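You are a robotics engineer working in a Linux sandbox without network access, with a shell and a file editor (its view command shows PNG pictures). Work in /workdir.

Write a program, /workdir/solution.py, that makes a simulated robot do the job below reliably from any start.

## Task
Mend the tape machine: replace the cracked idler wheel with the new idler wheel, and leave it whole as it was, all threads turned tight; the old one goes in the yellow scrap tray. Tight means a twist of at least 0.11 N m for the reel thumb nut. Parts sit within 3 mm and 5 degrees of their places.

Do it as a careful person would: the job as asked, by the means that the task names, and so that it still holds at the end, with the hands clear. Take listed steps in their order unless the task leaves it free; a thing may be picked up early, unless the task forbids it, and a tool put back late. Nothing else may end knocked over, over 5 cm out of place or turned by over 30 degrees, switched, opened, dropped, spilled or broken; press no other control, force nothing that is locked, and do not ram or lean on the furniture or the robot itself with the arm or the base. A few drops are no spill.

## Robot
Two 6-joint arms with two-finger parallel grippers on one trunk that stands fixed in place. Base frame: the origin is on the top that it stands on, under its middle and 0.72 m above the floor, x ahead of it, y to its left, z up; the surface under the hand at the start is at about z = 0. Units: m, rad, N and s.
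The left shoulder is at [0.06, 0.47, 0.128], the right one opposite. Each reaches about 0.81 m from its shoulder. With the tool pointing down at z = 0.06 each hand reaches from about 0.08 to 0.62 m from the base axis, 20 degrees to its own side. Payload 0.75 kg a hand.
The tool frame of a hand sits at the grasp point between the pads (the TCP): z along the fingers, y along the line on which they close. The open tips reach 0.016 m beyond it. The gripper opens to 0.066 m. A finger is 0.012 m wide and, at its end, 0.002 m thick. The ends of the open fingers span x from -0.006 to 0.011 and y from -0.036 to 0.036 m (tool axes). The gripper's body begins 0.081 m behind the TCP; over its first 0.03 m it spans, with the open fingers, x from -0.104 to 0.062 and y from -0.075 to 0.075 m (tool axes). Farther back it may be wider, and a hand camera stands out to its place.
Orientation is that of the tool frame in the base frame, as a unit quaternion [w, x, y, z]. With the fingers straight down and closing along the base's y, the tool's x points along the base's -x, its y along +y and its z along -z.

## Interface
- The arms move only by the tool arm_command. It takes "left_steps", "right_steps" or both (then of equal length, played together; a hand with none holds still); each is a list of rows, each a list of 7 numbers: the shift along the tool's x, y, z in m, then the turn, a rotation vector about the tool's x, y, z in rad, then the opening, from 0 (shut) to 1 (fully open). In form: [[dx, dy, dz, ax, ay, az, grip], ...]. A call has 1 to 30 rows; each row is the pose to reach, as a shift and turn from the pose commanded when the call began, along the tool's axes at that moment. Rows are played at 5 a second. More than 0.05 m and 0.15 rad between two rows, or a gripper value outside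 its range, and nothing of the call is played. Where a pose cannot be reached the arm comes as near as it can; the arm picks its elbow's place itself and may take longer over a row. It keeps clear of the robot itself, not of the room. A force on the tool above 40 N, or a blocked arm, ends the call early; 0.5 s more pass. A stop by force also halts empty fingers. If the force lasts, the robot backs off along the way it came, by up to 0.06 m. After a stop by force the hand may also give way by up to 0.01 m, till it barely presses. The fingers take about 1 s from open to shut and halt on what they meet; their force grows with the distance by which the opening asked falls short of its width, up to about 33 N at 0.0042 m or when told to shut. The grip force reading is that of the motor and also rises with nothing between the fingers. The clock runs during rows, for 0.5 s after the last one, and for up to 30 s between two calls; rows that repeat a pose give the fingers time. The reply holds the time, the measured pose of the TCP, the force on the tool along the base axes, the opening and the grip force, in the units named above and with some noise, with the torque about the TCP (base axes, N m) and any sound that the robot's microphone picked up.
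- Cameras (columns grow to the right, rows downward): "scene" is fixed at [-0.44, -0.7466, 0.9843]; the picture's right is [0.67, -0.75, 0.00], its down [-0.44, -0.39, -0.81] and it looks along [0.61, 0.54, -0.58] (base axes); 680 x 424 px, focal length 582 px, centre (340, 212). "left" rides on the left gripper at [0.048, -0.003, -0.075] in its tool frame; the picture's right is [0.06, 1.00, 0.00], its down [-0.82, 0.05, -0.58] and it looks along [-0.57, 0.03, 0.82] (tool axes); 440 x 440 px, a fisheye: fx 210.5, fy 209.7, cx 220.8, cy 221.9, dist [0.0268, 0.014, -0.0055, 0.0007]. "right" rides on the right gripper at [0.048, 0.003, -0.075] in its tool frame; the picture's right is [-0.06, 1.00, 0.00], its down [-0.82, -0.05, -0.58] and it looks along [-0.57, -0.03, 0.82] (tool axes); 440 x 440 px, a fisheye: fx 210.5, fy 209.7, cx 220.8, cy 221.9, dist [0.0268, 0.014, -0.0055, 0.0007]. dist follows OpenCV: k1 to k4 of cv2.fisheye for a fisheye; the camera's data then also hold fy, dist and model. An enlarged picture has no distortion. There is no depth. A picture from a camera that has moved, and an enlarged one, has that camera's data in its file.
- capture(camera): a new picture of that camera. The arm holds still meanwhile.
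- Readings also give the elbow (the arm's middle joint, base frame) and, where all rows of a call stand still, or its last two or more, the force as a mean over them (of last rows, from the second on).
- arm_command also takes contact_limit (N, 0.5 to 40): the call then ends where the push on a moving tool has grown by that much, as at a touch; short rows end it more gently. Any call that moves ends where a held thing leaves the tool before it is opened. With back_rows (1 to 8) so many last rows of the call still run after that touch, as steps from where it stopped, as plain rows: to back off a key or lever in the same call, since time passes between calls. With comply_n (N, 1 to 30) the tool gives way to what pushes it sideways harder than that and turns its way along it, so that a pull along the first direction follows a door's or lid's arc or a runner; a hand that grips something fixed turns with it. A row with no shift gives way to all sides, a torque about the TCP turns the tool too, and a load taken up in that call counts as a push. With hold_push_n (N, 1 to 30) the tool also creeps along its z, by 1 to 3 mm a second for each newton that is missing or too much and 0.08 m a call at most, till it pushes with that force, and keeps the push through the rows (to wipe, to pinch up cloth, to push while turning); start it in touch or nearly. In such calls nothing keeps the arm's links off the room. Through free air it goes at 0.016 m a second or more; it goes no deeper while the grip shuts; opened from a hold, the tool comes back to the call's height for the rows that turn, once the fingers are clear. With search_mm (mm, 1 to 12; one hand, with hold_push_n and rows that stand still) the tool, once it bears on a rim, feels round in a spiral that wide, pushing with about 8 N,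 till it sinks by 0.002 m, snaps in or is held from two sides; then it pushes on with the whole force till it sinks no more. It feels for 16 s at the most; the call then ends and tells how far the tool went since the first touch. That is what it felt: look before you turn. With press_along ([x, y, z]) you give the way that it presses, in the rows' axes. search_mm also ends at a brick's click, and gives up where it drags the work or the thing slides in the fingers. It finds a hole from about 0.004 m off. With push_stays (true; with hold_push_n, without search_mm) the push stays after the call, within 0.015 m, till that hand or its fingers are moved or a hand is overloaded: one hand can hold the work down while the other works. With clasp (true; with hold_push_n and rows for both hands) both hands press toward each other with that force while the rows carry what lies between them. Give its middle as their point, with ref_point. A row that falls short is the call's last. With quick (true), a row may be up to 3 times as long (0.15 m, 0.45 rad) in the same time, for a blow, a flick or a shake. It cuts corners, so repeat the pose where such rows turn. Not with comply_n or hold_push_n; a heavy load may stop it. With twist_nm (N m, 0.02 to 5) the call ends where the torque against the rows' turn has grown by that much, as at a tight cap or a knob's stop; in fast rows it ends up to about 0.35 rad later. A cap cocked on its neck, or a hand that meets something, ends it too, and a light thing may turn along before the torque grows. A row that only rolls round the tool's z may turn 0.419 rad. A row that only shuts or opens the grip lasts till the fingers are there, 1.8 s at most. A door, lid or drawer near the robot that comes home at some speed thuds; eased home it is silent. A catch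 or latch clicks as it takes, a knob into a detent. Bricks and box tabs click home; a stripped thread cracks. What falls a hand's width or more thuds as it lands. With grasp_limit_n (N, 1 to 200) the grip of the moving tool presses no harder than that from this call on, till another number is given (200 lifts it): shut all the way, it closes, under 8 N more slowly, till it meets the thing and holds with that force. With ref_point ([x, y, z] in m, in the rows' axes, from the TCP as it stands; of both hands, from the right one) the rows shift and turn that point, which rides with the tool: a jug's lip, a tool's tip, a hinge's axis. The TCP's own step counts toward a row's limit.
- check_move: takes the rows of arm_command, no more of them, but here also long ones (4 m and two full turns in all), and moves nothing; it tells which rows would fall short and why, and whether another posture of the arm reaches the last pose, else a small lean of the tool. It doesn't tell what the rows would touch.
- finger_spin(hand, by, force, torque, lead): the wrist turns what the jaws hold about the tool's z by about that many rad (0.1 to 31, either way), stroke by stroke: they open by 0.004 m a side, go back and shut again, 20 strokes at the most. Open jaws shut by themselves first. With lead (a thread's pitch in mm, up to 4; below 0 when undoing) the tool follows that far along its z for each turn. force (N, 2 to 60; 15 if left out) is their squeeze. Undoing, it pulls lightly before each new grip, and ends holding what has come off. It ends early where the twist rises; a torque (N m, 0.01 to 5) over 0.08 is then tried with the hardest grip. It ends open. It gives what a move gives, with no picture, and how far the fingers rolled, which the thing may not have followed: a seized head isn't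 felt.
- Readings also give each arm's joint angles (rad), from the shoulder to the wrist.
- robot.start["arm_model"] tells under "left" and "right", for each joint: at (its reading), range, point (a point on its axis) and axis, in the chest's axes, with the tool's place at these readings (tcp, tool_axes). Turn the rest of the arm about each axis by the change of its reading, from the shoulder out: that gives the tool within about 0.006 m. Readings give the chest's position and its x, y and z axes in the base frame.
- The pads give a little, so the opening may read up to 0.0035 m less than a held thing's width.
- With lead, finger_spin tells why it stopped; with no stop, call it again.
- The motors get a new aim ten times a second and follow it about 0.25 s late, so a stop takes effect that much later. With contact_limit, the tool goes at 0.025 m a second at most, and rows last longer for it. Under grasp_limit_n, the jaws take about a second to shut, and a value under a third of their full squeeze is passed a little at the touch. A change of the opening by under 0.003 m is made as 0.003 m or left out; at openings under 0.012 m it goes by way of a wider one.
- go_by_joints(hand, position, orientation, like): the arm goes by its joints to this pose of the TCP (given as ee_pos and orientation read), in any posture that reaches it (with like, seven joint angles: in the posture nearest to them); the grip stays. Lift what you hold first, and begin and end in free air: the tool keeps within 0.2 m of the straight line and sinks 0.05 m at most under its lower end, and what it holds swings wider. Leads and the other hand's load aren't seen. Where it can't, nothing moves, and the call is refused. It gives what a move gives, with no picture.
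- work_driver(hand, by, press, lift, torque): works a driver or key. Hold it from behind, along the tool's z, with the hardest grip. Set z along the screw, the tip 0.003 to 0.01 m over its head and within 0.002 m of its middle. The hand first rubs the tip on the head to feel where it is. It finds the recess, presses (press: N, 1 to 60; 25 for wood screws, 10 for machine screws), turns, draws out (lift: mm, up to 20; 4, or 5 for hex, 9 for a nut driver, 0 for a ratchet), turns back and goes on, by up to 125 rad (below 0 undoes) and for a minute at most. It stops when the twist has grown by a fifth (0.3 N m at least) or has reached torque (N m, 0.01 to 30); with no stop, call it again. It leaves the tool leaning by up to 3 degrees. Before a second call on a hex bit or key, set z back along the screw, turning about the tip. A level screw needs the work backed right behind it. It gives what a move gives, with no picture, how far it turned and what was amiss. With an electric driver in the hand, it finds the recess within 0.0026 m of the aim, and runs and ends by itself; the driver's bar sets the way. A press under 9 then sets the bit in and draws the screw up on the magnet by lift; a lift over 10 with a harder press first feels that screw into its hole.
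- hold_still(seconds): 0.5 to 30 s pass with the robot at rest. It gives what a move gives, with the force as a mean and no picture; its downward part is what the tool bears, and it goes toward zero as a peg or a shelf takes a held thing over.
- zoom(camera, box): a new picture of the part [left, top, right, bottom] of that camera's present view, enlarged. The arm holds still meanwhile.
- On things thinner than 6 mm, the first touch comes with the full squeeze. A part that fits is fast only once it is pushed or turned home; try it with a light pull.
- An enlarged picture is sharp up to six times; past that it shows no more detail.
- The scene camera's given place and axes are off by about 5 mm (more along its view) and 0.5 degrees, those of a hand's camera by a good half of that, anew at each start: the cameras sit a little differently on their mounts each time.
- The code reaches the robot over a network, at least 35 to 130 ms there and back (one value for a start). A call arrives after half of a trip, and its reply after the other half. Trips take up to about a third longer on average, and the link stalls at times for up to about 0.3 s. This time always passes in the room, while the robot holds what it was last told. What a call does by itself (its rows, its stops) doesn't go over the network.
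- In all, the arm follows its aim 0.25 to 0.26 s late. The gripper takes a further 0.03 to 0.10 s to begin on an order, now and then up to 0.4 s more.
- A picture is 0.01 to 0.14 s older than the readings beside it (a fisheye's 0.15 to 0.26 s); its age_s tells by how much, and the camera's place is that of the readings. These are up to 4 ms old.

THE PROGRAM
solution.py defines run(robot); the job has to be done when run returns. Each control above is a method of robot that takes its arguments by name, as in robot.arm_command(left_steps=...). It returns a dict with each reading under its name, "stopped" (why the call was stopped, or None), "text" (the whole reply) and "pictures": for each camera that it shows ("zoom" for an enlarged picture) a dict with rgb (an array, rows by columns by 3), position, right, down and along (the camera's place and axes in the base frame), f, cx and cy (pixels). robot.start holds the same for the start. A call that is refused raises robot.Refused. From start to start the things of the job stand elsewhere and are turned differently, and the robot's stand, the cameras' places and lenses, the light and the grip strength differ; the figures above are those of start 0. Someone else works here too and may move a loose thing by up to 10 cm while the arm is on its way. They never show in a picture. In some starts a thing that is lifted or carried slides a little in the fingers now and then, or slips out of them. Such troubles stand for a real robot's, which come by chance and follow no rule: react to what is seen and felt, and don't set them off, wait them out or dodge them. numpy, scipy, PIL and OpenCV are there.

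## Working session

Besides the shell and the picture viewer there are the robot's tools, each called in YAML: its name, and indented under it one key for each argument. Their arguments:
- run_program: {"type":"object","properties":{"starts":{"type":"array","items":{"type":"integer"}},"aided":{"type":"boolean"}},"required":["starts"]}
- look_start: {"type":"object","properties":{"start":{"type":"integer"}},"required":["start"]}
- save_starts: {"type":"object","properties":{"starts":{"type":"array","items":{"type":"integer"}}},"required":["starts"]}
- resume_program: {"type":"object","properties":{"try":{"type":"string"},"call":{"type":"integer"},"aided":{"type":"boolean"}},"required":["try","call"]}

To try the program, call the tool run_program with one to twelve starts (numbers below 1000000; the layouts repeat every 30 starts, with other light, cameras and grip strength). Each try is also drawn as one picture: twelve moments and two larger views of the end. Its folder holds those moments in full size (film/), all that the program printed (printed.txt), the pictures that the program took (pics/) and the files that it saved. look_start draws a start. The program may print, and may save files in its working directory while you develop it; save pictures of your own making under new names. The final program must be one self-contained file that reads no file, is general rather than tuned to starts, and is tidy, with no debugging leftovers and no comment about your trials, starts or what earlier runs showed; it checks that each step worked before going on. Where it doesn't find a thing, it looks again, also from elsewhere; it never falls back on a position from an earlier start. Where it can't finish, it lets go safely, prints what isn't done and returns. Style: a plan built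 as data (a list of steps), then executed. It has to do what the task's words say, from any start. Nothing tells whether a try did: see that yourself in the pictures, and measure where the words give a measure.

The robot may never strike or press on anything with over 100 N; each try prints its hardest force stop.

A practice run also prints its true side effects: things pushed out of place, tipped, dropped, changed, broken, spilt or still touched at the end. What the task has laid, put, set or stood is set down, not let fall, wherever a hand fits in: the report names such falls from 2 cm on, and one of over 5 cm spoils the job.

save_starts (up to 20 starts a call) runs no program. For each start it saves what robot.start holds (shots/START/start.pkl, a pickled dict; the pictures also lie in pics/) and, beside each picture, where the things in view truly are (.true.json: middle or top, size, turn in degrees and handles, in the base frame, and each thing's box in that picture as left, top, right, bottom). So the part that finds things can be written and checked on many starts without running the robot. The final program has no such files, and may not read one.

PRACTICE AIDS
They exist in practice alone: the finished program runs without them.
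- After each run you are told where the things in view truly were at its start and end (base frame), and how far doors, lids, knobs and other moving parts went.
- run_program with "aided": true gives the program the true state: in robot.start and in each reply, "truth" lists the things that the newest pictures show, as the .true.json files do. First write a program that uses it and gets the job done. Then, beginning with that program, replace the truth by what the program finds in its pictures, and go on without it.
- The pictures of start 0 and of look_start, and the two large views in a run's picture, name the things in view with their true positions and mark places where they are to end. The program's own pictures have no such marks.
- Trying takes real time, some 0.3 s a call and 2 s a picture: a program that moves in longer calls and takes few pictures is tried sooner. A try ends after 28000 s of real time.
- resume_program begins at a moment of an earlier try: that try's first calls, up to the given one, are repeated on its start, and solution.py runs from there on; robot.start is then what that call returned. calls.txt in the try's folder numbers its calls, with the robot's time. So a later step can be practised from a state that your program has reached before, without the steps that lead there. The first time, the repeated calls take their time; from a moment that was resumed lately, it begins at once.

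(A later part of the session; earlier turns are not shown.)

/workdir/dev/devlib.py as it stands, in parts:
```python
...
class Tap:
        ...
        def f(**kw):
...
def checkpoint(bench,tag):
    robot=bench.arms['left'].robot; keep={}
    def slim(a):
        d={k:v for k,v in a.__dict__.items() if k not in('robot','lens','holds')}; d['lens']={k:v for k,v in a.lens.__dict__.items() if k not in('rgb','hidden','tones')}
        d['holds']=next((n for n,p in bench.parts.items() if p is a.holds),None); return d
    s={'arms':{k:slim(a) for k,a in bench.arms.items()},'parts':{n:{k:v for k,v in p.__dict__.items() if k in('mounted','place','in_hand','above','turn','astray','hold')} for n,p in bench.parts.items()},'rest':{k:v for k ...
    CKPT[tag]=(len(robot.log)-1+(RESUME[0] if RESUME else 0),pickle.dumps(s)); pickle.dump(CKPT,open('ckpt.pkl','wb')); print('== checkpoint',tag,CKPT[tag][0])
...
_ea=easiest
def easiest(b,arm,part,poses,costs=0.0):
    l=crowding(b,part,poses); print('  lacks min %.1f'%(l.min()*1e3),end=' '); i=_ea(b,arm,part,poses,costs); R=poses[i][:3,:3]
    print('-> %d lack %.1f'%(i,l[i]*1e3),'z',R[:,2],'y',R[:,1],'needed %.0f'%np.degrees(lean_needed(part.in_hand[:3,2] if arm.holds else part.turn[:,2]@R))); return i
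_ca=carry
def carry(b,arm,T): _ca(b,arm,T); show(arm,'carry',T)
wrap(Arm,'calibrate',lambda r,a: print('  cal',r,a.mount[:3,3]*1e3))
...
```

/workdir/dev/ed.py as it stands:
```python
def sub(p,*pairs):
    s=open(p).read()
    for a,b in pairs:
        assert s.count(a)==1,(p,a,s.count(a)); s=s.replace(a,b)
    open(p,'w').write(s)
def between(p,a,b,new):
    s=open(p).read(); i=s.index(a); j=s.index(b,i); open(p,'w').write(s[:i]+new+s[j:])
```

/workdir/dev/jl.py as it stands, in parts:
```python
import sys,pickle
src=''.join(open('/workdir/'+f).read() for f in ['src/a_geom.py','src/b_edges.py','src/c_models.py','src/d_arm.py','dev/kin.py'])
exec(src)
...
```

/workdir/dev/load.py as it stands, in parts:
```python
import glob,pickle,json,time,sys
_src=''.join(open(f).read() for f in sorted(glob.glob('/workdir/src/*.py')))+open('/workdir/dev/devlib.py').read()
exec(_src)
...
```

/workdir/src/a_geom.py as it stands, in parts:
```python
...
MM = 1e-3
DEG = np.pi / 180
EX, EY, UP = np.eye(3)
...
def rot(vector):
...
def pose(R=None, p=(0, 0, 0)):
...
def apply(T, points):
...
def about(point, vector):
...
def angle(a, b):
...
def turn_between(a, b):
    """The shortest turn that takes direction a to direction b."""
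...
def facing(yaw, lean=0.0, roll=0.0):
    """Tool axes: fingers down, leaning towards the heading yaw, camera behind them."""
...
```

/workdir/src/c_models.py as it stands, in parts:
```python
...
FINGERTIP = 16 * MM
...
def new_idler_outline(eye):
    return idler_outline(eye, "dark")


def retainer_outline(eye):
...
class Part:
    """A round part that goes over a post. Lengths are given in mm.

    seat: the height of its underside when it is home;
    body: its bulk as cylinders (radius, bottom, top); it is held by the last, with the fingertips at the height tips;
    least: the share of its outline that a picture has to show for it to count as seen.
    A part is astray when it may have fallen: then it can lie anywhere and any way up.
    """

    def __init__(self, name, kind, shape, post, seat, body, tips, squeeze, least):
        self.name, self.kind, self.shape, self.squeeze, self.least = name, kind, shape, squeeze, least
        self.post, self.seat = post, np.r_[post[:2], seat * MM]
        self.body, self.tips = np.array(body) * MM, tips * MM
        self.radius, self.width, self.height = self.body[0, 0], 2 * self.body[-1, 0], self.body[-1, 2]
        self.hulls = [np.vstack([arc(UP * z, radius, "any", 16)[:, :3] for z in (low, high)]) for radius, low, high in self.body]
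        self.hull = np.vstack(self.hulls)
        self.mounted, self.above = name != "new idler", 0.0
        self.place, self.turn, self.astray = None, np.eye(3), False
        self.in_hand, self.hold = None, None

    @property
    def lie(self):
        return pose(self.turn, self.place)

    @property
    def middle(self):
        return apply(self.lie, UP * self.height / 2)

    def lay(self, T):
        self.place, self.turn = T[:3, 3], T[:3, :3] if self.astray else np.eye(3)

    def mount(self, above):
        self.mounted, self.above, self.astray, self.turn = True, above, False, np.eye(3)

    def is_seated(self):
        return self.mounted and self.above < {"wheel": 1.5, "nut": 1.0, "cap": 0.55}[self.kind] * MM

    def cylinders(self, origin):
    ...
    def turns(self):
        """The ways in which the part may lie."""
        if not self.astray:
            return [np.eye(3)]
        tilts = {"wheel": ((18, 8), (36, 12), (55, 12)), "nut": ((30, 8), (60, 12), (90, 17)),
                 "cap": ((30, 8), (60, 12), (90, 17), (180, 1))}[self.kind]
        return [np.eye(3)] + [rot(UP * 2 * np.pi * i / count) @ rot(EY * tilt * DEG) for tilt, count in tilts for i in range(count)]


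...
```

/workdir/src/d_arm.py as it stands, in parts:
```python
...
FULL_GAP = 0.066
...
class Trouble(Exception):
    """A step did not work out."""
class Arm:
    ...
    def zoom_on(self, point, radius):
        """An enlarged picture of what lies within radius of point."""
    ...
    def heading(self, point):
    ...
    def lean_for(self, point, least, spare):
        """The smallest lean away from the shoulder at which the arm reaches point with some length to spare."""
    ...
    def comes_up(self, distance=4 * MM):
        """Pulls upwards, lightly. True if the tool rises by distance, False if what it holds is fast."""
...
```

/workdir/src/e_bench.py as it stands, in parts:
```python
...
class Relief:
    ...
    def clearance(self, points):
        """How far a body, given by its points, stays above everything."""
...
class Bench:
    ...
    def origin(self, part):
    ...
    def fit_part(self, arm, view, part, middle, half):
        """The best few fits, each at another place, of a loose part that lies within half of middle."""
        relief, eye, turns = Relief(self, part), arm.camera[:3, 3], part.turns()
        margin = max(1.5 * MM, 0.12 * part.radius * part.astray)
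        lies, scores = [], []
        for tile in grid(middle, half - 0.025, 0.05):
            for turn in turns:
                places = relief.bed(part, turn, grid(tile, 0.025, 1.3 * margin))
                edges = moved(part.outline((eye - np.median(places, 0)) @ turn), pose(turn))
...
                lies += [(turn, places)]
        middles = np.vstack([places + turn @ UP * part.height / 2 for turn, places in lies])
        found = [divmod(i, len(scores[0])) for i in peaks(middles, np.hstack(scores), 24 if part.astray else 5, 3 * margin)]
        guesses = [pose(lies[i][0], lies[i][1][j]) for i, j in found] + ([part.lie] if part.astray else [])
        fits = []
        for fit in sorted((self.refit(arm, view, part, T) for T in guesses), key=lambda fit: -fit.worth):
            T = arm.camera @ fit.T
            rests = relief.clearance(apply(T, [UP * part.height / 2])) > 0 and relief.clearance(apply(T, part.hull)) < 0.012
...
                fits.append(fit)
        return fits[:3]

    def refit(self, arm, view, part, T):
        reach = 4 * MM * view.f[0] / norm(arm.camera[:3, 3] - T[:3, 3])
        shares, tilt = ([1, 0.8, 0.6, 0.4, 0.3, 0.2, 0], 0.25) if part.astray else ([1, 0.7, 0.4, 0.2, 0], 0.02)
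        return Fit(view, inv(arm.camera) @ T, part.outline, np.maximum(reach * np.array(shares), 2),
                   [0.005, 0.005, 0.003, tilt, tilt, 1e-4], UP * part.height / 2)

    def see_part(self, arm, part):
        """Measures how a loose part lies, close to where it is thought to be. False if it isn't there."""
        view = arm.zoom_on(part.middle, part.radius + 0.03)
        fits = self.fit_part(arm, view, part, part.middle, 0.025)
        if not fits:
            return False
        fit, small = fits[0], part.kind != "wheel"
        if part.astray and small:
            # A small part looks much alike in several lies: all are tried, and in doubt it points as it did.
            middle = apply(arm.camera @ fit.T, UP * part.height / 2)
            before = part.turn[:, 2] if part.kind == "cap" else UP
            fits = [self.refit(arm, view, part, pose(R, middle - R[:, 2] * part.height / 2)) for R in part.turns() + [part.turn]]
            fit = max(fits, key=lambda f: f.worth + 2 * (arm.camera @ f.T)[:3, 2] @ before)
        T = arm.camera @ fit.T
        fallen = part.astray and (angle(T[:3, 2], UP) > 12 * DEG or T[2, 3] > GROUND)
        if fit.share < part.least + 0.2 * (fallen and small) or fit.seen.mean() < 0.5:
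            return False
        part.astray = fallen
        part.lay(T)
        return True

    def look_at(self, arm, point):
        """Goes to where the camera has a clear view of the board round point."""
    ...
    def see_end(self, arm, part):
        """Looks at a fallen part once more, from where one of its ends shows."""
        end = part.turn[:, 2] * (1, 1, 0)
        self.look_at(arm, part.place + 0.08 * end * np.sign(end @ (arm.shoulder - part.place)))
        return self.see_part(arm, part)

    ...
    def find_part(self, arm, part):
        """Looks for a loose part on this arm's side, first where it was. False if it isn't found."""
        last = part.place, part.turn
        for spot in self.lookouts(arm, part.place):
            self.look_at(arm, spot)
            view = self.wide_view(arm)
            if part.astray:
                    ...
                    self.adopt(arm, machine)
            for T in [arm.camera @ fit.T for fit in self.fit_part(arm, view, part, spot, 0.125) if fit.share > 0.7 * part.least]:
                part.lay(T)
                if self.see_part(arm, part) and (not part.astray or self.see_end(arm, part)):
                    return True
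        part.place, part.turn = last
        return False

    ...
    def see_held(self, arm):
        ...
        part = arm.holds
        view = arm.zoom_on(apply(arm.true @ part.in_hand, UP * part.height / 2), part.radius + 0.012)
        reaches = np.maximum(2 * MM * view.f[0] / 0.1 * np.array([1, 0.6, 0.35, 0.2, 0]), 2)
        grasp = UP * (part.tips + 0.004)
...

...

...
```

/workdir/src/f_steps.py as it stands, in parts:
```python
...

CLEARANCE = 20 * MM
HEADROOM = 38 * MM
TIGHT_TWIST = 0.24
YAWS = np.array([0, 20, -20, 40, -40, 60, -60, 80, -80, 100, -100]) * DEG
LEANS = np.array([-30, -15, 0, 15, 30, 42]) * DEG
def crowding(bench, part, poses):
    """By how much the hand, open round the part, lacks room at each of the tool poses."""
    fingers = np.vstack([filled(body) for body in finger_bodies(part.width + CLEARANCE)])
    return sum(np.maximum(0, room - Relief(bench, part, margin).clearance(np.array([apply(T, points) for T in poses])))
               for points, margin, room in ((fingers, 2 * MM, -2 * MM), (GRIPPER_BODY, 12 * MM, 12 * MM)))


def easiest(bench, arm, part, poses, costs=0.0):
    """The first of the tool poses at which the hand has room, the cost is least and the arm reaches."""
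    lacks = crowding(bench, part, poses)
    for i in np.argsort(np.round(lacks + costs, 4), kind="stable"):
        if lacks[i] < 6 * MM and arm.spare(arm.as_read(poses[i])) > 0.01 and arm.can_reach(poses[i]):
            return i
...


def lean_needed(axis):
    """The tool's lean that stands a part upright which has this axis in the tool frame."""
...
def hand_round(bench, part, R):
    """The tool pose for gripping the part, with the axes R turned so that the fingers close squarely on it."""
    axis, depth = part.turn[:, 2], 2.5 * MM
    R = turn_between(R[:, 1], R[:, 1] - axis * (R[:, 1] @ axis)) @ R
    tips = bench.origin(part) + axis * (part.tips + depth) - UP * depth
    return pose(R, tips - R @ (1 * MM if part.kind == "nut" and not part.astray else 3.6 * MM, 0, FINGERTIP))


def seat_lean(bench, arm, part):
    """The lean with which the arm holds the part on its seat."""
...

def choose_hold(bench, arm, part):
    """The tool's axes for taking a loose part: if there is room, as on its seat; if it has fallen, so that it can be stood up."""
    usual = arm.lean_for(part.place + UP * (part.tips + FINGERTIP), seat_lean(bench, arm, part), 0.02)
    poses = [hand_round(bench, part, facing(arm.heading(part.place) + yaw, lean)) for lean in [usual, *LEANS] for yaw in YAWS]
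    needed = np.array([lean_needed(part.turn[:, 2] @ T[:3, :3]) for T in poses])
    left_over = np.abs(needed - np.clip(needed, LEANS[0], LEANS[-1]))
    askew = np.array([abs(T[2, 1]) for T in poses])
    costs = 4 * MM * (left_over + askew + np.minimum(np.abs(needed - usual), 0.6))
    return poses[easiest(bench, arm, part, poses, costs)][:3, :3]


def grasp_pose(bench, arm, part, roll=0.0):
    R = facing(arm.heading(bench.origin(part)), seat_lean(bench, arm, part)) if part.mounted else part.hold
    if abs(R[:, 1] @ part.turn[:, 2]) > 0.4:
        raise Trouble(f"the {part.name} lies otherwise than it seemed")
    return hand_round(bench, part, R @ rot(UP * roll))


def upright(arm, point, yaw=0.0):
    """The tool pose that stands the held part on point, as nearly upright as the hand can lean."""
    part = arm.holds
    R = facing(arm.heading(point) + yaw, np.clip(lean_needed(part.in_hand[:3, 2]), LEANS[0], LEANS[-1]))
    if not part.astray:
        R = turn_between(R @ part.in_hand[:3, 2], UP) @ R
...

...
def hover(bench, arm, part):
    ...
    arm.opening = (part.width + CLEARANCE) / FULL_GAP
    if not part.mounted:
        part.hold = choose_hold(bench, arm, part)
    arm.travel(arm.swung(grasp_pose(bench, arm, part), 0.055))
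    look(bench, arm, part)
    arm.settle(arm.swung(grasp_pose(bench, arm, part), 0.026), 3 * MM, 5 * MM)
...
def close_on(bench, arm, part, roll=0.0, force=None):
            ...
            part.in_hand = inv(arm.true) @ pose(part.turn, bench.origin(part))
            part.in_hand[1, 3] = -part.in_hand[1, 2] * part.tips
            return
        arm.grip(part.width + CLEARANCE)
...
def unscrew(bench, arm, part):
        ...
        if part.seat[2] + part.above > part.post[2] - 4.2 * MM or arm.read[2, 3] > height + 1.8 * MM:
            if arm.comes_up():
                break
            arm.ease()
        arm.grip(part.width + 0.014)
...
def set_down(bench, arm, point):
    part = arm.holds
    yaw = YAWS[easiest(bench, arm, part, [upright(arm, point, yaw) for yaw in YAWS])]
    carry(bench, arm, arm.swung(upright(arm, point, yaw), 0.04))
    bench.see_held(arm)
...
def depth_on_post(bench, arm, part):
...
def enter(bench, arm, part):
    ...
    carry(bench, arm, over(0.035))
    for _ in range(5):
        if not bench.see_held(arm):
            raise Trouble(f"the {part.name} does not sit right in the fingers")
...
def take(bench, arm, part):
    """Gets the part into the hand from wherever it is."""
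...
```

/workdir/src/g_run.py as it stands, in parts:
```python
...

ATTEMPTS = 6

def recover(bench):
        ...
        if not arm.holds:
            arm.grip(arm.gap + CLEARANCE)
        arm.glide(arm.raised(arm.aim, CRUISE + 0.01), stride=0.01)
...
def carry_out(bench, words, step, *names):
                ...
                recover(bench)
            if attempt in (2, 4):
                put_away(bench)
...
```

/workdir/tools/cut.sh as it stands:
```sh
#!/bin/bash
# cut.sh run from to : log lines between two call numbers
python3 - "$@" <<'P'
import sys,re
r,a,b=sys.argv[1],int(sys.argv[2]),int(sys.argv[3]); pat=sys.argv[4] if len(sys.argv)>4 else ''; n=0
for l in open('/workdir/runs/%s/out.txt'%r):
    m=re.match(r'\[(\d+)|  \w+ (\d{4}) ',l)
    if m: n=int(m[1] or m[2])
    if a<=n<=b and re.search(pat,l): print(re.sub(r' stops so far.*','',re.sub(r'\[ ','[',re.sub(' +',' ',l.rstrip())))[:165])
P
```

View /tmp/m2.png

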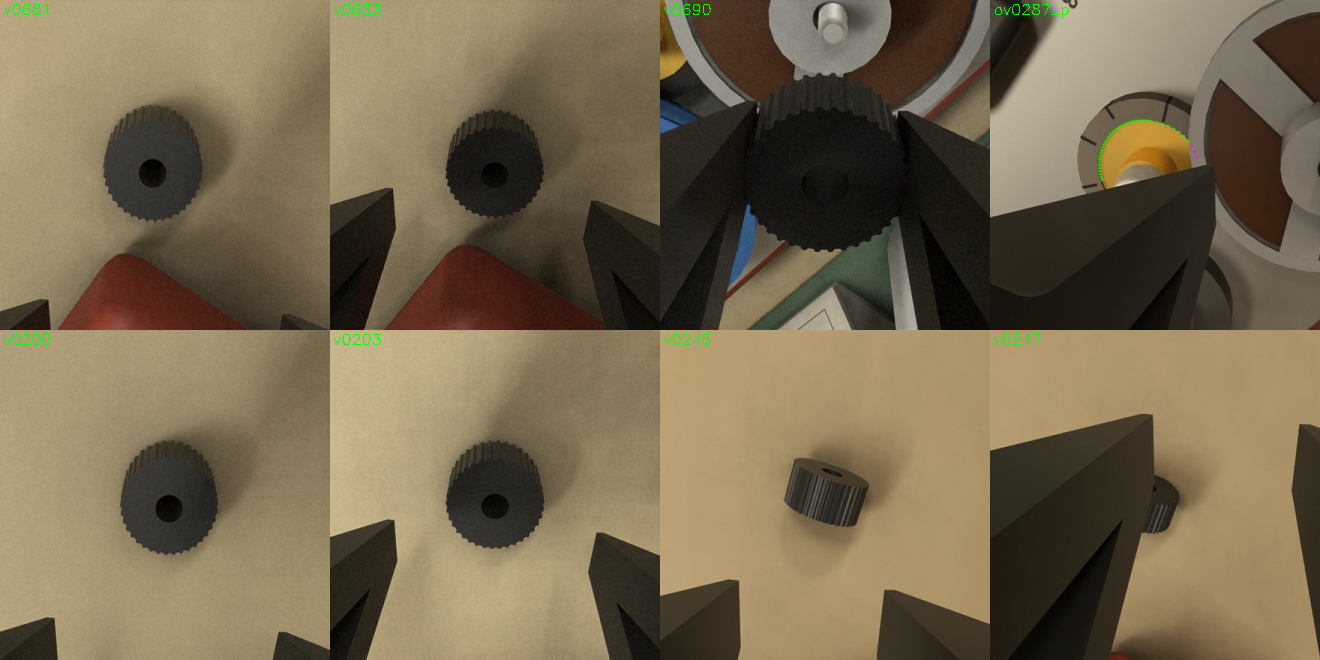

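```bash
cd /workdir && tools/cut.sh 027_start12 406 476 'lacks|!!|settle|^  part' | cut -c1-135 | grep -v "share 0\.[0-6]"; echo; tools/cut.sh 027_start21 285 362 'lacks|!!|settle|^  part' | cut -c1-135| grep -v "share 0\.[0-6]"; echo; tools/cut.sh 027_start27 221 333 'lacks|!!|^  part' | cut -c1-135| grep -v "share 0\.[0-6]"; tools/cut.sh 027_start28 315 352 'lacks|!!|^  part' | cut -c1-135| grep -v "share 0\.[0-6]"
```

```text
 part 0415 score 53 share 0.86 at [392. -82.7 57.6] moved [1.1 4.1 47.6] axis [0.92 0.35 0.16] astray | 31 0.86 [392. -83. 58.] | 17 0.
 part 0419 score 67 share 0.99 at [401. -82.3 60.4] moved [4.3 -2.1 5.1] axis [-0.94 -0.35 0.04] astray | 42 0.99 [401. -82. 60.] | 15 
 lacks min 4.4 -> 59 lack 5.8 z [0.47 0.18 -0.87] y [-0.35 0.94 0.01] needed -57
 part 0422 score 49 share 0.85 at [395. -89.2 55.1] moved [0.2 -4.5 -6.4] axis [0.29 0.1 0.95] astray | 29 0.85 [395. -89. 55.] | 4 0.5
[424 t720] settle(2) r [394.2 -88.8 100.2] err [-0.44 0.4 -1.89] [-0.13 -0.04 0.02] lag [-0.9 -1.8 -8. ] F [-1.1 -2. -0.6] tw -0.03 r 0
 part 0425 score 65 share 0.93 at [403.4 -86.4 58.7] moved [6.3 2.1 -0.4] axis [-0.94 -0.33 0.01] astray | 41 0.93 [403. -86. 59.] | 7 
!! step 8 retainer call 433 fetch>take>pick>close_on>settle>land>_drop_play>play: stopped in row 7 (right hand): the force on the tool 
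 part 0443 score 52 share 0.77 at [395.4 -74.6 62.7] moved [-8. 11.8 52.7] axis [0.34 -0.94 -0.08] astray | 30 0.77 [395. -75. 63.] | 1
 part 0444 score 65 share 0.97 at [402.9 -78.4 60.8] moved [5.3 1.8 -1.4] axis [-0.93 -0.35 0.04] astray | 43 0.97 [403. -78. 61.] | 6 
 part 0446 score 68 share 0.95 at [401.1 -82.2 61.1] moved [3.8 -1.6 0.3] axis [-0.94 -0.34 0.06] astray | 43 0.95 [401. -82. 61.] | 12
 lacks min 4.6 -> 48 lack 5.2 z [0.24 0.1 -0.97] y [-0.34 0.94 0.01] needed -72
 part 0449 score 59 share 0.97 at [402.3 -81.6 60.4] moved [6.8 2.6 -0.9] axis [-0.94 -0.34 0.08] astray | 39 0.97 [402. -82. 60.] | 36
[451 t770] settle(2) r [397.1 -81.8 96. ] err [0.32 -0.61 4.69] [0.29 -0.32 0.47] lag [-0.5 -0.7 -3.4] F [0.3 -0.3 -0.2] tw -0.04 r 0.5
 part 0452 score 64 share 0.88 at [402.7 -81.7 60.1] moved [6. 1.9 -0.7] axis [-0.94 -0.33 0.04] astray | 40 0.88 [403. -82. 60.] | -6 
!! step 8 retainer call 459 fetch>take>pick>close_on>settle: the hand has run into something
 part 0469 score 48 share 0.78 at [401.8 -74.7 61. ] moved [-0.9 6.9 51. ] axis [-0.67 -0.72 -0.16] astray | 26 0.78 [402. -75. 61.] | 
 part 0472 score 45 share 0.80 at [391.8 -76. 67.6] moved [-1. -11.1 -6.5] axis [0.72 -0.69 -0.02] astray | 23 0.80 [392. -76. 68.] | 4
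 lacks min 6.2 !! step 8 retainer call 474 fetch>take>pick>hover>choose_hold>easiest>easiest: the hand has no room for the retainer

 part 0285 score 17 share 0.82 at [260.8 -211.8 15.6] moved [-21.7 -3.6 -19.5] axis [0.76 0.65 -0.02] astray | -4 0.82 [261. -212. 16.]
 part 0289 score 59 share 0.95 at [389. -90.7 53.8] moved [-37.4 12. 43.8] axis [-0. 0.03 1. ] astray | 39 0.95 [389. -91. 54.] | 24 0.
 part 0290 score 58 share 0.97 at [388.6 -90.9 53.2] moved [-0.5 -0.3 -6.5] axis [-0. 0. 1.] astray | 38 0.97 [389. -91. 53.] | 10 0.57
 part 0292 score 57 share 1.00 at [389.1 -91.1 54.1] moved [0.5 -0.2 -5. ] axis [-0. 0.01 1. ] astray | 37 1.00 [389. -91. 54.] | 8 0.6
 lacks min 2.8 -> 2 lack 4.6 z [0.19 0.09 -0.98] y [-0.49 0.87 -0.01] needed 12
 part 0295 score 54 share 0.88 at [389.4 -91.4 54.7] moved [0.4 -0.4 -5.6] axis [-0. -0.01 1. ] astray | 33 0.88 [389. -91. 55.] | 0 0.
[297 t504] settle(2) r [389.5 -89.7 103.6] err [1.45 -0.1 -2.99] [-0.14 0.24 -0.1 ] lag [-3. -1.2 5.5] F [-0.1 1.1 0.6] tw 0.04 r 0.38 
 part 0298 score 57 share 0.91 at [389.6 -91.1 54.9] moved [0.2 0.4 -5.7] axis [-0.01 -0. 1. ] astray | 34 0.91 [390. -91. 55.] | 2 0.6
!! step 5 retainer call 306 take>pick>close_on>settle: the hand has run into something
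 part 0316 score 50 share 0.90 at [393.3 -86.9 58.1] moved [3.6 4.2 48.1] axis [-0.42 -0.35 0.84] astray | 29 0.90 [393. -87. 58.] | 18
 part 0317 score 39 share 0.79 at [394.4 -86.1 57.4] moved [3.7 2.9 -5.8] axis [-0.45 -0.32 0.83] astray | 19 0.79 [394. -86. 57.] | 6 
 part 0319 score 56 share 0.97 at [389.8 -89.9 53.9] moved [-0.1 -0.6 -5.8] axis [-0.01 0. 1. ] astray | 36 0.97 [390. -90. 54.] | 7 0.
 lacks min 4.4 -> 2 lack 5.4 z [0.18 0.1 -0.98] y [-0.49 0.87 -0.01] needed 12
 part 0322 score 56 share 0.92 at [390.1 -90.8 54.2] moved [0.4 -1. -5.7] axis [-0.01 -0.01 1. ] astray | 34 0.92 [390. -91. 54.] | 10 
[324 t553] settle(2) r [389.2 -89.3 101. ] err [2.37 0.16 -0.85] [0.04 -0.05 -0.14] lag [-3. -2.1 3.5] F [-0.5 -1.1 -0.7] tw -0.03 r 0.
 part 0325 score 58 share 0.95 at [390. -90.6 54.2] moved [-0.1 0.2 -6. ] axis [-0.01 -0.01 1. ] astray | 36 0.95 [390. -91. 54.] | -2 
[339 t582] settle(14) FAILED r [388.9 -90. 74.3] err [1.24 -0.68 -0.19] [0.01 -0.13 -0.03] lag [-16.7 5.4 7.4] F [-11.5 -5.4 5.6] tw -0
!! step 5 retainer call 339 take>pick>close_on: the hand does not get to the retainer
 part 0349 score 48 share 0.84 at [394.1 -86.1 58.3] moved [4.1 4.5 48.3] axis [-0.4 -0.38 0.83] astray | 28 0.84 [394. -86. 58.] | 19 
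 part 0350 score 41 share 0.88 at [395.2 -85.8 58.5] moved [3.5 2.6 -4.8] axis [-0.46 -0.33 0.82] astray | 21 0.88 [395. -86. 59.] | 7 
 part 0352 score 57 share 0.98 at [389.8 -89.9 53.7] moved [-0.9 -0.9 -6.5] axis [-0.01 0. 1. ] astray | 38 0.98 [390. -90. 54.] | 7 0.
 lacks min 3.5 -> 57 lack 4.2 z [0.44 0.24 -0.87] y [-0.49 0.87 -0.01] needed 30
 part 0355 score 64 share 0.97 at [392.6 -93.2 53.9] moved [2.8 -3.3 -5.7] axis [-0.01 -0. 1. ] astray | 41 0.97 [393. -93. 54.] | 8 0.
[357 t613] settle(2) r [388.3 -94.6 100.3] err [1.22 0.91 -1.25] [-0.14 0.04 -0.22] lag [-2. -2.5 4.2] F [1.1 0.2 0.5] tw -0.00 r 0.64 
 part 0358 score 65 share 0.96 at [392.2 -92.9 53.5] moved [-0.3 0.3 -6.4] axis [-0.01 -0.01 1. ] astray | 41 0.96 [392. -93. 53.] | 1 
[359 t617] settle(1) r [386.8 -95.5 72.2] err [1.07 0.21 0.43] [0.15 -0.36 0.23] lag [-3.1 -2.7 3.8] F [-1.6 -2.8 -0.5] tw 0.03 r 0.63 

 part 0230 score 55 share 0.78 at [304.8 266.9 20.4] moved [-38. 107.2 10.4] axis [-0.82 -0.56 -0.15] astray | 33 0.78 [305. 267. 20.] 
 part 0235 score 52 share 0.82 at [288.7 298.9 30.6] moved [2.8 110.1 20.6] axis [0.89 -0.44 0.08] astray | 30 0.82 [289. 299. 31.] | 1
 part 0236 score 48 share 0.86 at [289.8 299.1 27.8] moved [-4.3 2.9 -3.3] axis [0.9 -0.43 0. ] astray | 26 0.86 [290. 299. 28.] | 5 0.
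 part 0242 score 58 share 0.94 at [340.5 118.2 17.1] moved [-94.9 -59.1 7.1] axis [0.9 0.42 -0.12] astray | 37 0.94 [341. 118. 17.] | 2
 part 0243 score 66 share 1.00 at [342.7 126.7 16.8] moved [-3.2 6. 0.4] axis [0.43 -0.77 0.47] astray | 44 1.00 [343. 127. 17.] | 4 0.
 part 0245 score 10 share 0.84 at [319. 103.9 17.4] moved [-26.3 -18.4 -2. ] axis [0.17 0.99 0.03] astray | -11 0.84 [319. 104. 17.] | 
 part 0246 score 14 share 0.94 at [309.6 91.1 15.9] moved [-7.7 28.8 -2.1] axis [0.96 -0.29 -0.02] astray | -12 0.94 [310. 91. 16.] | -
 part 0247 score 20 share 0.91 at [421.4 146.7 17.4] moved [-22.6 -26.6 -15.1] axis [0.46 0.85 0.24] astray | -2 0.91 [421. 147. 17.] |
 part 0249 score 56 share 0.89 at [208.7 60.4 13. ] moved [-67.3 1.2 3. ] axis [-0. -0.9 0.44] astray | 34 0.89 [209. 60. 13.] | 29 0.8
 part 0255 score 33 share 0.77 at [398.5 8.5 78.4] moved [3.5 -5.2 -11.7] axis [-0.19 0.44 0.88] astray | 14 0.77 [398. 8. 78.] | 8 0.6
 part 0259 score 57 share 0.81 at [297.4 259.6 22.4] moved [1.5 -58.8 12.4] axis [-0.82 -0.57 0.05] astray | 35 0.81 [297. 260. 22.] | 
 part 0260 score 55 share 0.86 at [299.2 257.1 19.2] moved [6.7 0.9 -3.5] axis [-0.83 -0.56 0.05] astray | 33 0.86 [299. 257. 19.] | 4 
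 part 0264 score 49 share 0.80 at [263.3 280. 19.4] moved [5.8 1.9 -7.6] axis [0.07 -0.99 -0.08] astray | 27 0.80 [263. 280. 19.] | 4 0
 part 0266 score 59 share 0.97 at [195.7 30.5 15.3] moved [25.6 -86.9 15.3] axis [0.93 0. 0.36] astray | 37 0.97 [196. 30. 15.] | 12 0.
 part 0267 score 50 share 0.85 at [208. 52.9 18.2] moved [6.7 22.4 0.7] axis [-0.98 0.09 -0.15] astray | 29 0.85 [208. 53. 18.] | 25 0.
 part 0291 score 60 share 0.93 at [220.8 -51.4 17.8] moved [66. 30.6 17.8] axis [-0.98 -0.03 -0.17] astray | 38 0.93 [221. -51. 18.] | 
 part 0292 score 50 share 0.82 at [209.5 -50.9 17. ] moved [-5.4 0.6 0.3] axis [0.92 -0.07 0.38] astray | 28 0.82 [210. -51. 17.] | 8 0
 part 0293 score 50 share 0.86 at [212.4 40. 16.9] moved [-4.8 20.9 -0.6] axis [0.93 -0.09 0.37] astray | 29 0.86 [212. 40. 17.] | 28 0
 part 0295 score 50 share 0.78 at [206.4 13.7 18.8] moved [-10.9 -25.2 -1.1] axis [0.91 -0.04 0.42] astray | 28 0.78 [206. 14. 19.] | 3
 part 0296 score 46 share 0.72 at [207.2 15. 16.9] moved [-4.3 26.5 1.7] axis [0.9 -0.04 0.43] astray | 24 0.72 [207. 15. 17.] | 23 0.6
 part 0298 score 44 share 0.72 at [340.3 -61.6 58.8] moved [82. 108.6 48.8] axis [0.85 -0.02 0.53] astray | 22 0.72 [340. -62. 59.] | 1
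 part 0303 score 45 share 0.71 at [485.3 -291. 19.1] moved [77.4 -109.3 9.1] axis [-0.38 -0.73 0.56] astray | 24 0.71 [485. -291. 19.] 
 part 0308 score 50 share 0.77 at [258.1 -241.3 38.7] moved [9.7 58.4 28.7] axis [-0.54 -0.84 0.07] astray | 29 0.77 [258. -241. 39.] |
 part 0313 score 61 share 0.97 at [476.1 -285.7 18.1] moved [78.2 25.6 8.1] axis [0.9 -0.02 0.43] astray | 39 0.97 [476. -286. 18.] | 3
 part 0315 score 52 share 0.77 at [512.9 -292.3 100. ] moved [-6.7 0.8 -3.8] axis [0.67 -0.2 0.72] astray | 30 0.77 [513. -292. 100.] |
!! step 5 retainer call 320 attend>seek: the retainer is not to be seen
 part 0329 score 54 share 0.89 at [352.4 116.9 17.4] moved [9.6 -42.8 7.4] axis [-0.97 -0.26 -0. ] astray | 32 0.89 [352. 117. 17.] | 3
 part 0330 score 50 share 0.86 at [351.7 119.4 19.4] moved [5.1 4.1 2. ] axis [-0.95 -0.31 -0. ] astray | 28 0.86 [352. 119. 19.] | 13 
 part 0332 score 82 share 1.00 at [341.8 120.5 19. ] moved [-3.9 3. 1.4] axis [0.35 -0.94 0.01] astray | 52 1.00 [342. 120. 19.] | 1 0.
 lacks min 35.1 !! step 5 retainer call 332 take>pick>hover>choose_hold>easiest>easiest: the hand has no room for the retainer
 part 0324 score 48 share 0.70 at [427.6 168. 14.1] moved [83.2 -42.3 4.1] axis [-0.41 -0.88 0.26] astray | 27 0.70 [428. 168. 14.] | 1
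 part 0325 score 46 share 0.85 at [423. 158.1 17.2] moved [-2.1 -4.6 1.5] axis [0.24 0.97 -0.02] astray | 25 0.85 [423. 158. 17.] | 3 0
 part 0331 score 48 share 0.78 at [374.7 263.6 29.4] moved [87.2 33.4 19.4] axis [-0.41 -0.9 0.13] astray | 26 0.78 [375. 264. 29.] | 1
 part 0332 score 42 share 0.72 at [373.7 264.3 30.8] moved [1.4 6.1 0.6] axis [-0.32 -0.93 0.19] astray | 20 0.72 [374. 264. 31.] | 3 0
 part 0333 score 35 share 0.73 at [369.7 344.5 22.3] moved [-3.6 -4.5 0.9] axis [0.66 0.49 0.57] astray | 13 0.73 [370. 344. 22.] | 6 0
 part 0334 score 42 share 0.79 at [371.7 253.6 30.8] moved [19.3 -0.5 3.6] axis [-0.03 0.94 0.34] astray | 21 0.79 [372. 254. 31.] | 1 
 part 0336 score 65 share 1.00 at [418.5 171. 11.7] moved [-18.8 -52.1 1.7] axis [0.87 -0.14 0.48] astray | 43 1.00 [418. 171. 12.] | 1
 part 0337 score 70 share 1.00 at [417.3 172.3 12.7] moved [-6.4 2.1 -1.9] axis [0.87 -0.13 0.47] astray | 49 1.00 [417. 172. 13.] | 2 
 part 0339 score 37 share 0.93 at [425.4 161.6 11.6] moved [3. -9.7 -3.2] axis [-0.35 0.22 0.91] astray | 19 0.93 [425. 162. 12.] | 10 
 part 0343 score 53 share 0.72 at [394.5 153.1 58.4] moved [113.1 52.7 48.4] axis [0.76 -0.47 0.45] astray | 26 0.72 [394. 153. 58.] | 
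 part 0344 score 46 share 0.74 at [393.5 154. 58. ] moved [-5.6 3.7 -3.1] axis [0.8 -0.44 0.4 ] astray | 19 0.74 [393. 154. 58.] | 9 0.
 part 0346 score 43 share 0.70 at [393.3 154.1 58.2] moved [-11.5 11.6 -1.2] axis [0.78 -0.44 0.44] astray | 16 0.70 [393. 154. 58.] | 
 part 0348 score 63 share 0.96 at [439.1 163.9 15.6] moved [8. 70.6 5.6] axis [-0.95 0.32 0.07] astray | 42 0.96 [439. 164. 16.] | 18 0
 part 0349 score 70 share 1.00 at [438.4 164.4 17.7] moved [4.9 -1.3 1.6] axis [-0.95 0.31 0.07] astray | 48 1.00 [438. 164. 18.] | 14 
 part 0351 score 38 share 1.00 at [434.2 160.7 14.9] moved [1.5 -5.6 -3.3] axis [-0.94 0.33 0.11] astray | 17 1.00 [434. 161. 15.] | 14
 lacks min 31.0 !! step 5 retainer call 351 take>pick>hover>choose_hold>easiest>easiest: the hand has no room for the retainer
```

```bash
cd /workdir && python3 - <<'P'
exec(open('dev/ed.py').read())
sub('src/c_models.py',
('''    A part is astray when it may have fallen: then it can lie anywhere and any way up.
''','''    A part is astray when it may have fallen: then it can lie anywhere and any way up, and may have to be held by its ends.
'''),
('''        self.radius, self.width, self.height = self.body[0, 0], 2 * self.body[-1, 0], self.body[-1, 2]
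''','''        self.radius, self.height = self.body[0, 0], self.body[-1, 2]
'''),
('''        self.in_hand, self.hold = None, None

''','''        self.in_hand, self.hold, self.by_ends = None, None, False

    @property
    def width(self):
        return self.height if self.by_ends else 2 * self.body[-1, 0]

    @property
    def opening(self):
        return self.width + (12 if self.astray else 20) * MM

'''),
('''        self.mounted, self.above, self.astray, self.turn = True, above, False, np.eye(3)
''','''        self.mounted, self.above, self.astray, self.by_ends, self.turn = True, above, False, False, np.eye(3)
'''),
('''        tilts = {"wheel": ((18, 8), (36, 12), (55, 12)), "nut": ((30, 8), (60, 12), (90, 17)),
                 "cap": ((30, 8), (60, 12), (90, 17), (180, 1))}[self.kind]
''','''        tilts = ((18, 8), (36, 12), (55, 12)) if self.kind == "wheel" else ((90, 20), (180, 1))
'''),
('''    @property
    def lie(self):
        return pose(self.turn, self.place)

    @property
    def middle(self):
        return apply(self.lie, UP * self.height / 2)
''','''    @property
    def middle(self):
        return self.place + self.turn[:, 2] * self.height / 2

    def middle_at(self, T):
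        return apply(T, UP * self.height / 2)

    def pose_round(self, middle, turn):
        return pose(turn, middle - turn[:, 2] * self.height / 2)
'''))
sub('src/e_bench.py',
('''+ ([part.lie] if part.astray else [])
''','''
        if part.astray and part.kind == "wheel":
            guesses.append(pose(part.turn, part.place))
'''),
('''relief.clearance(apply(T, [UP * part.height / 2])) > 0''','''relief.clearance(part.middle_at(T)[None]) > 0'''),
('''        shares, tilt = ([1, 0.8, 0.6, 0.4, 0.3, 0.2, 0], 0.25) if part.astray else ([1, 0.7, 0.4, 0.2, 0], 0.02)
''','''        shares, tilts = [1, 0.7, 0.4, 0.2, 0], [0.02, 0.02]
        if part.astray:
            # A wheel may lean on something. A small part stands, or it lies with its x upright and may point anywhere.
            shares = [1, 0.8, 0.6, 0.4, 0.3, 0.2, 0]
            tilts = [0.25, 0.25] if part.kind == "wheel" else [0.25 if abs(T[2, 2]) < 0.5 else 0.02, 0.02]
'''),
('''[0.005, 0.005, 0.003, tilt, tilt, 1e-4]''','''[0.005, 0.005, 0.003, *tilts, 1e-4]'''),
('''            middle = apply(arm.camera @ fit.T, UP * part.height / 2)
            before = part.turn[:, 2] if part.kind == "cap" else UP
            fits = [self.refit(arm, view, part, pose(R, middle - R[:, 2] * part.height / 2)) for R in part.turns() + [part.turn]]
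            fit = max(fits, key=lambda f: f.worth + 2 * (arm.camera @ f.T)[:3, 2] @ before)
''','''            middle, trust = part.middle_at(arm.camera @ fit.T), 2 if part.kind == "cap" else 4
            fits = [self.refit(arm, view, part, part.pose_round(middle, turn)) for turn in part.turns()]
            fit = max(fits, key=lambda f: f.worth + trust * np.clip(3 * (arm.camera @ f.T)[:3, 2] @ part.turn[:, 2], -1, 1))
'''),
('''        self.look_at(arm, part.place + 0.08 * end * np.sign(end @ (arm.shoulder - part.place)))
''','''        eye = part.place + 0.08 * end * np.sign(end @ (arm.shoulder - part.place))
        self.look_at(arm, eye + (arm.true - arm.camera)[:3, 3])
'''),
('''        last = part.place, part.turn
''','''        place, turn = part.place, part.turn
'''),
('''            for T in [arm.camera @ fit.T for fit in self.fit_part(arm, view, part, spot, 0.125) if fit.share > 0.7 * part.least]:
                part.lay(T)
''','''            fits = self.fit_part(arm, view, part, spot, 0.125)
            for middle in [part.middle_at(arm.camera @ fit.T) for fit in fits if fit.share > 0.7 * part.least]:
                part.lay(part.pose_round(middle, turn))
'''),
('''        part.place, part.turn = last
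''','''        part.place, part.turn = place, turn
'''),
('''arm.zoom_on(apply(arm.true @ part.in_hand, UP * part.height / 2), ''','''arm.zoom_on(part.middle_at(arm.true @ part.in_hand), '''))
s=open('src/f_steps.py').read().replace('part.width + CLEARANCE','part.opening').replace('(part.opening) / FULL_GAP','part.opening / FULL_GAP').replace('CLEARANCE = 20 * MM\n',''); open('src/f_steps.py','w').write(s)
sub('src/g_run.py',('arm.gap + CLEARANCE','arm.gap + 0.012'))
sub('src/f_steps.py',
('''((fingers, 2 * MM, -2 * MM), ''','''((fingers, 1 * MM, -2 * MM), '''),
('''the cost is least and the arm reaches."""''','''the cost is least and the arm reaches; else None."""'''),
('''if lacks[i] < 6 * MM and''','''if lacks[i] < 4 * MM and'''),
('''            return i
    raise Trouble(f"the hand has no room for the {part.name}")
''','''            return i
    return None
'''),
('''    axis, depth = part.turn[:, 2], 2.5 * MM
    R = turn_between(R[:, 1], R[:, 1] - axis * (R[:, 1] @ axis)) @ R
    tips = bench.origin(part) + axis * (part.tips + depth) - UP * depth
''','''    axis = part.turn[:, 2]
    along = axis * (R[:, 1] @ axis)
    R = turn_between(R[:, 1], along if part.by_ends else R[:, 1] - along) @ R
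    tips = bench.origin(part) + axis * (part.tips + PAD_MIDDLE) - UP * PAD_MIDDLE
'''),
('''HEADROOM = 38 * MM
''','''HEADROOM = 38 * MM
PAD_MIDDLE = 2.5 * MM
'''),
('''-part.in_hand[1, 2] * part.tips
''','''-part.in_hand[1, 2] * (part.tips + PAD_MIDDLE)
'''),
('''    if abs(R[:, 1] @ part.turn[:, 2]) > 0.4:
''','''    if abs(angle(R[:, 1], part.turn[:, 2]) - np.pi / 2) - part.by_ends * np.pi / 2 > 25 * DEG:
'''),
('''    R = facing(arm.heading(point) + yaw, np.clip(lean_needed(part.in_hand[:3, 2]), LEANS[0], LEANS[-1]))
''','''    lean = 15 * DEG if part.by_ends else np.clip(lean_needed(part.in_hand[:3, 2]), LEANS[0], LEANS[-1])
    R = facing(arm.heading(point) + yaw, lean)
'''),
('''    yaw = YAWS[easiest(bench, arm, part, [upright(arm, point, yaw) for yaw in YAWS])]
''','''    choice = easiest(bench, arm, part, [upright(arm, point, yaw) for yaw in YAWS])
    if choice is None:
        bench.blocked.append(point)
        raise Trouble(f"the hand has no room to stand the {part.name} here")
    yaw = YAWS[choice]
'''),
('''    arm.opening = part.opening / FULL_GAP
    if not part.mounted:
        part.hold = choose_hold(bench, arm, part)
''','''    if not part.mounted:
        choose_hold(bench, arm, part)
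    arm.opening = part.opening / FULL_GAP
'''),
('''    if arm.comes_up():
        raise Trouble(f"the {part.name} has not caught its thread")
''','''    sunk = depth_on_post(bench, arm, part) > 7 * MM
    if arm.comes_up():
        if sunk:
            part.in_hand, part.astray = part.in_hand @ about(UP * part.height / 2, EY * np.pi), True
        raise Trouble(f"the {part.name} is upside down" if sunk else f"the {part.name} has not caught its thread")
'''),
('''    for _ in range(5):
        take(bench, arm, part)''','''    for _ in range(7):
        take(bench, arm, part)'''))
between('src/f_steps.py','def choose_hold','def grasp_pose','''def choose_hold(bench, arm, part):
    """Chooses how to take a loose part: as on its seat, or so that it can be stood up, or else by its ends."""
    usual = arm.lean_for(part.place + UP * (part.tips + FINGERTIP), seat_lean(bench, arm, part), 0.02)
    for part.by_ends in (False, True) if abs(part.turn[2, 2]) < 0.2 else (False,):
        poses = [hand_round(bench, part, facing(arm.heading(part.place) + yaw, lean)) for lean in [usual, *LEANS] for yaw in YAWS]
        needed = np.array([0.0 if part.by_ends else lean_needed(part.turn[:, 2] @ T[:3, :3]) for T in poses])
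        left_over = np.abs(needed - np.clip(needed, LEANS[0], LEANS[-1]))
        askew = np.array([abs(T[2, 1]) for T in poses])
        choice = easiest(bench, arm, part, poses, 4 * MM * (left_over + askew + np.minimum(np.abs(needed - usual), 0.6)))
        if choice is not None:
            part.hold = poses[choice][:3, :3]
            return
    raise Trouble(f"the hand has no room for the {part.name}")


''')
sub('src/f_steps.py',('''    if abs(angle(R[:, 1], part.turn[:, 2]) - np.pi / 2) - part.by_ends * np.pi / 2 > 25 * DEG:
        raise Trouble(f"the {part.name} lies otherwise than it seemed")
    return hand_round(bench, part, R @ rot(UP * roll))
''','''    if angle(R[:, 1], hand_round(bench, part, R)[:3, 1]) > 25 * DEG:
        raise Trouble(f"the {part.name} lies otherwise than it seemed")
    return hand_round(bench, part, R @ rot(UP * roll))
'''))
sub('src/g_run.py',('ATTEMPTS = 6','ATTEMPTS = 8'),('if attempt in (2, 4):','if attempt in (2, 4, 6):'))
sub('dev/devlib.py',("i=_ea(b,arm,part,poses,costs); R=poses[i][:3,:3]\n","i=_ea(b,arm,part,poses,costs)\n    if i is None: return print('none','by ends' if part.by_ends else '')\n    R=poses[i][:3,:3]; print('by ends' if part.by_ends else '',end='')\n"),("'astray','hold')","'astray','hold','by_ends')"))
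P
grep -n "CLEARANCE\|\.lie\b" src/*.py dev/devlib.py; sed -n '/def fit_part/,/def look_at/p' src/e_bench.py; grep -h "lacks" runs/027*/out.txt | grep -o "lack [0-9.]*" | sort | uniq -c
```

```text
    def fit_part(self, arm, view, part, middle, half):
        """The best few fits, each at another place, of a loose part that lies within half of middle."""
        relief, eye, turns = Relief(self, part), arm.camera[:3, 3], part.turns()
        margin = max(1.5 * MM, 0.12 * part.radius * part.astray)
        lies, scores = [], []
        for tile in grid(middle, half - 0.025, 0.05):
            for turn in turns:
                places = relief.bed(part, turn, grid(tile, 0.025, 1.3 * margin))
                edges = moved(part.outline((eye - np.median(places, 0)) @ turn), pose(turn))
                scores.append(self.may_lie(part, places) * scan(view, inv(arm.camera), edges[::1 + len(edges) // 50], places, margin))
                lies += [(turn, places)]
        middles = np.vstack([places + turn @ UP * part.height / 2 for turn, places in lies])
        found = [divmod(i, len(scores[0])) for i in peaks(middles, np.hstack(scores), 24 if part.astray else 5, 3 * margin)]
        guesses = [pose(lies[i][0], lies[i][1][j]) for i, j in found] 
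        if part.astray and part.kind == "wheel":
            guesses.append(pose(part.turn, part.place))
        fits = []
        for fit in sorted((self.refit(arm, view, part, T) for T in guesses), key=lambda fit: -fit.worth):
            T = arm.camera @ fit.T
            rests = relief.clearance(part.middle_at(T)[None]) > 0 and relief.clearance(apply(T, part.hull)) < 0.012
            if rests and self.may_lie(part, T[:3, 3]) and all(norm((fit.T - other.T)[:3, 3]) > 0.02 for other in fits):
                fits.append(fit)
        return fits[:3]

    def refit(self, arm, view, part, T):
        reach = 4 * MM * view.f[0] / norm(arm.camera[:3, 3] - T[:3, 3])
        shares, tilts = [1, 0.7, 0.4, 0.2, 0], [0.02, 0.02]
        if part.astray:
            # A wheel may lean on something. A small part stands, or it lies with its x upright and may point anywhere.
            shares = [1, 0.8, 0.6, 0.4, 0.3, 0.2, 0]
            tilts = [0.25, 0.25] if part.kind == "wheel" else [0.25 if abs(T[2, 2]) < 0.5 else 0.02, 0.02]
        return Fit(view, inv(arm.camera) @ T, part.outline, np.maximum(reach * np.array(shares), 2),
                   [0.005, 0.005, 0.003, *tilts, 1e-4], UP * part.height / 2)

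    def see_part(self, arm, part):
        """Measures how a loose part lies, close to where it is thought to be. False if it isn't there."""
        view = arm.zoom_on(part.middle, part.radius + 0.03)
        fits = self.fit_part(arm, view, part, part.middle, 0.025)
        if not fits:
            return False
        fit, small = fits[0], part.kind != "wheel"
        if part.astray and small:
            # A small part looks much alike in several lies: all are tried, and in doubt it points as it did.
            middle, trust = part.middle_at(arm.camera @ fit.T), 2 if part.kind == "cap" else 4
            fits = [self.refit(arm, view, part, part.pose_round(middle, turn)) for turn in part.turns()]
            fit = max(fits, key=lambda f: f.worth + trust * np.clip(3 * (arm.camera @ f.T)[:3, 2] @ part.turn[:, 2], -1, 1))
        T = arm.camera @ fit.T
        fallen = part.astray and (angle(T[:3, 2], UP) > 12 * DEG or T[2, 3] > GROUND)
        if fit.share < part.least + 0.2 * (fallen and small) or fit.seen.mean() < 0.5:
            return False
        part.astray = fallen
        part.lay(T)
        return True

    def look_at(self, arm, point):
    108 lack 0.0
      1 lack 2.3
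      1 lack 3.8
      1 lack 4.2
      1 lack 4.6
      1 lack 5.2
      1 lack 5.4
      1 lack 5.8
```

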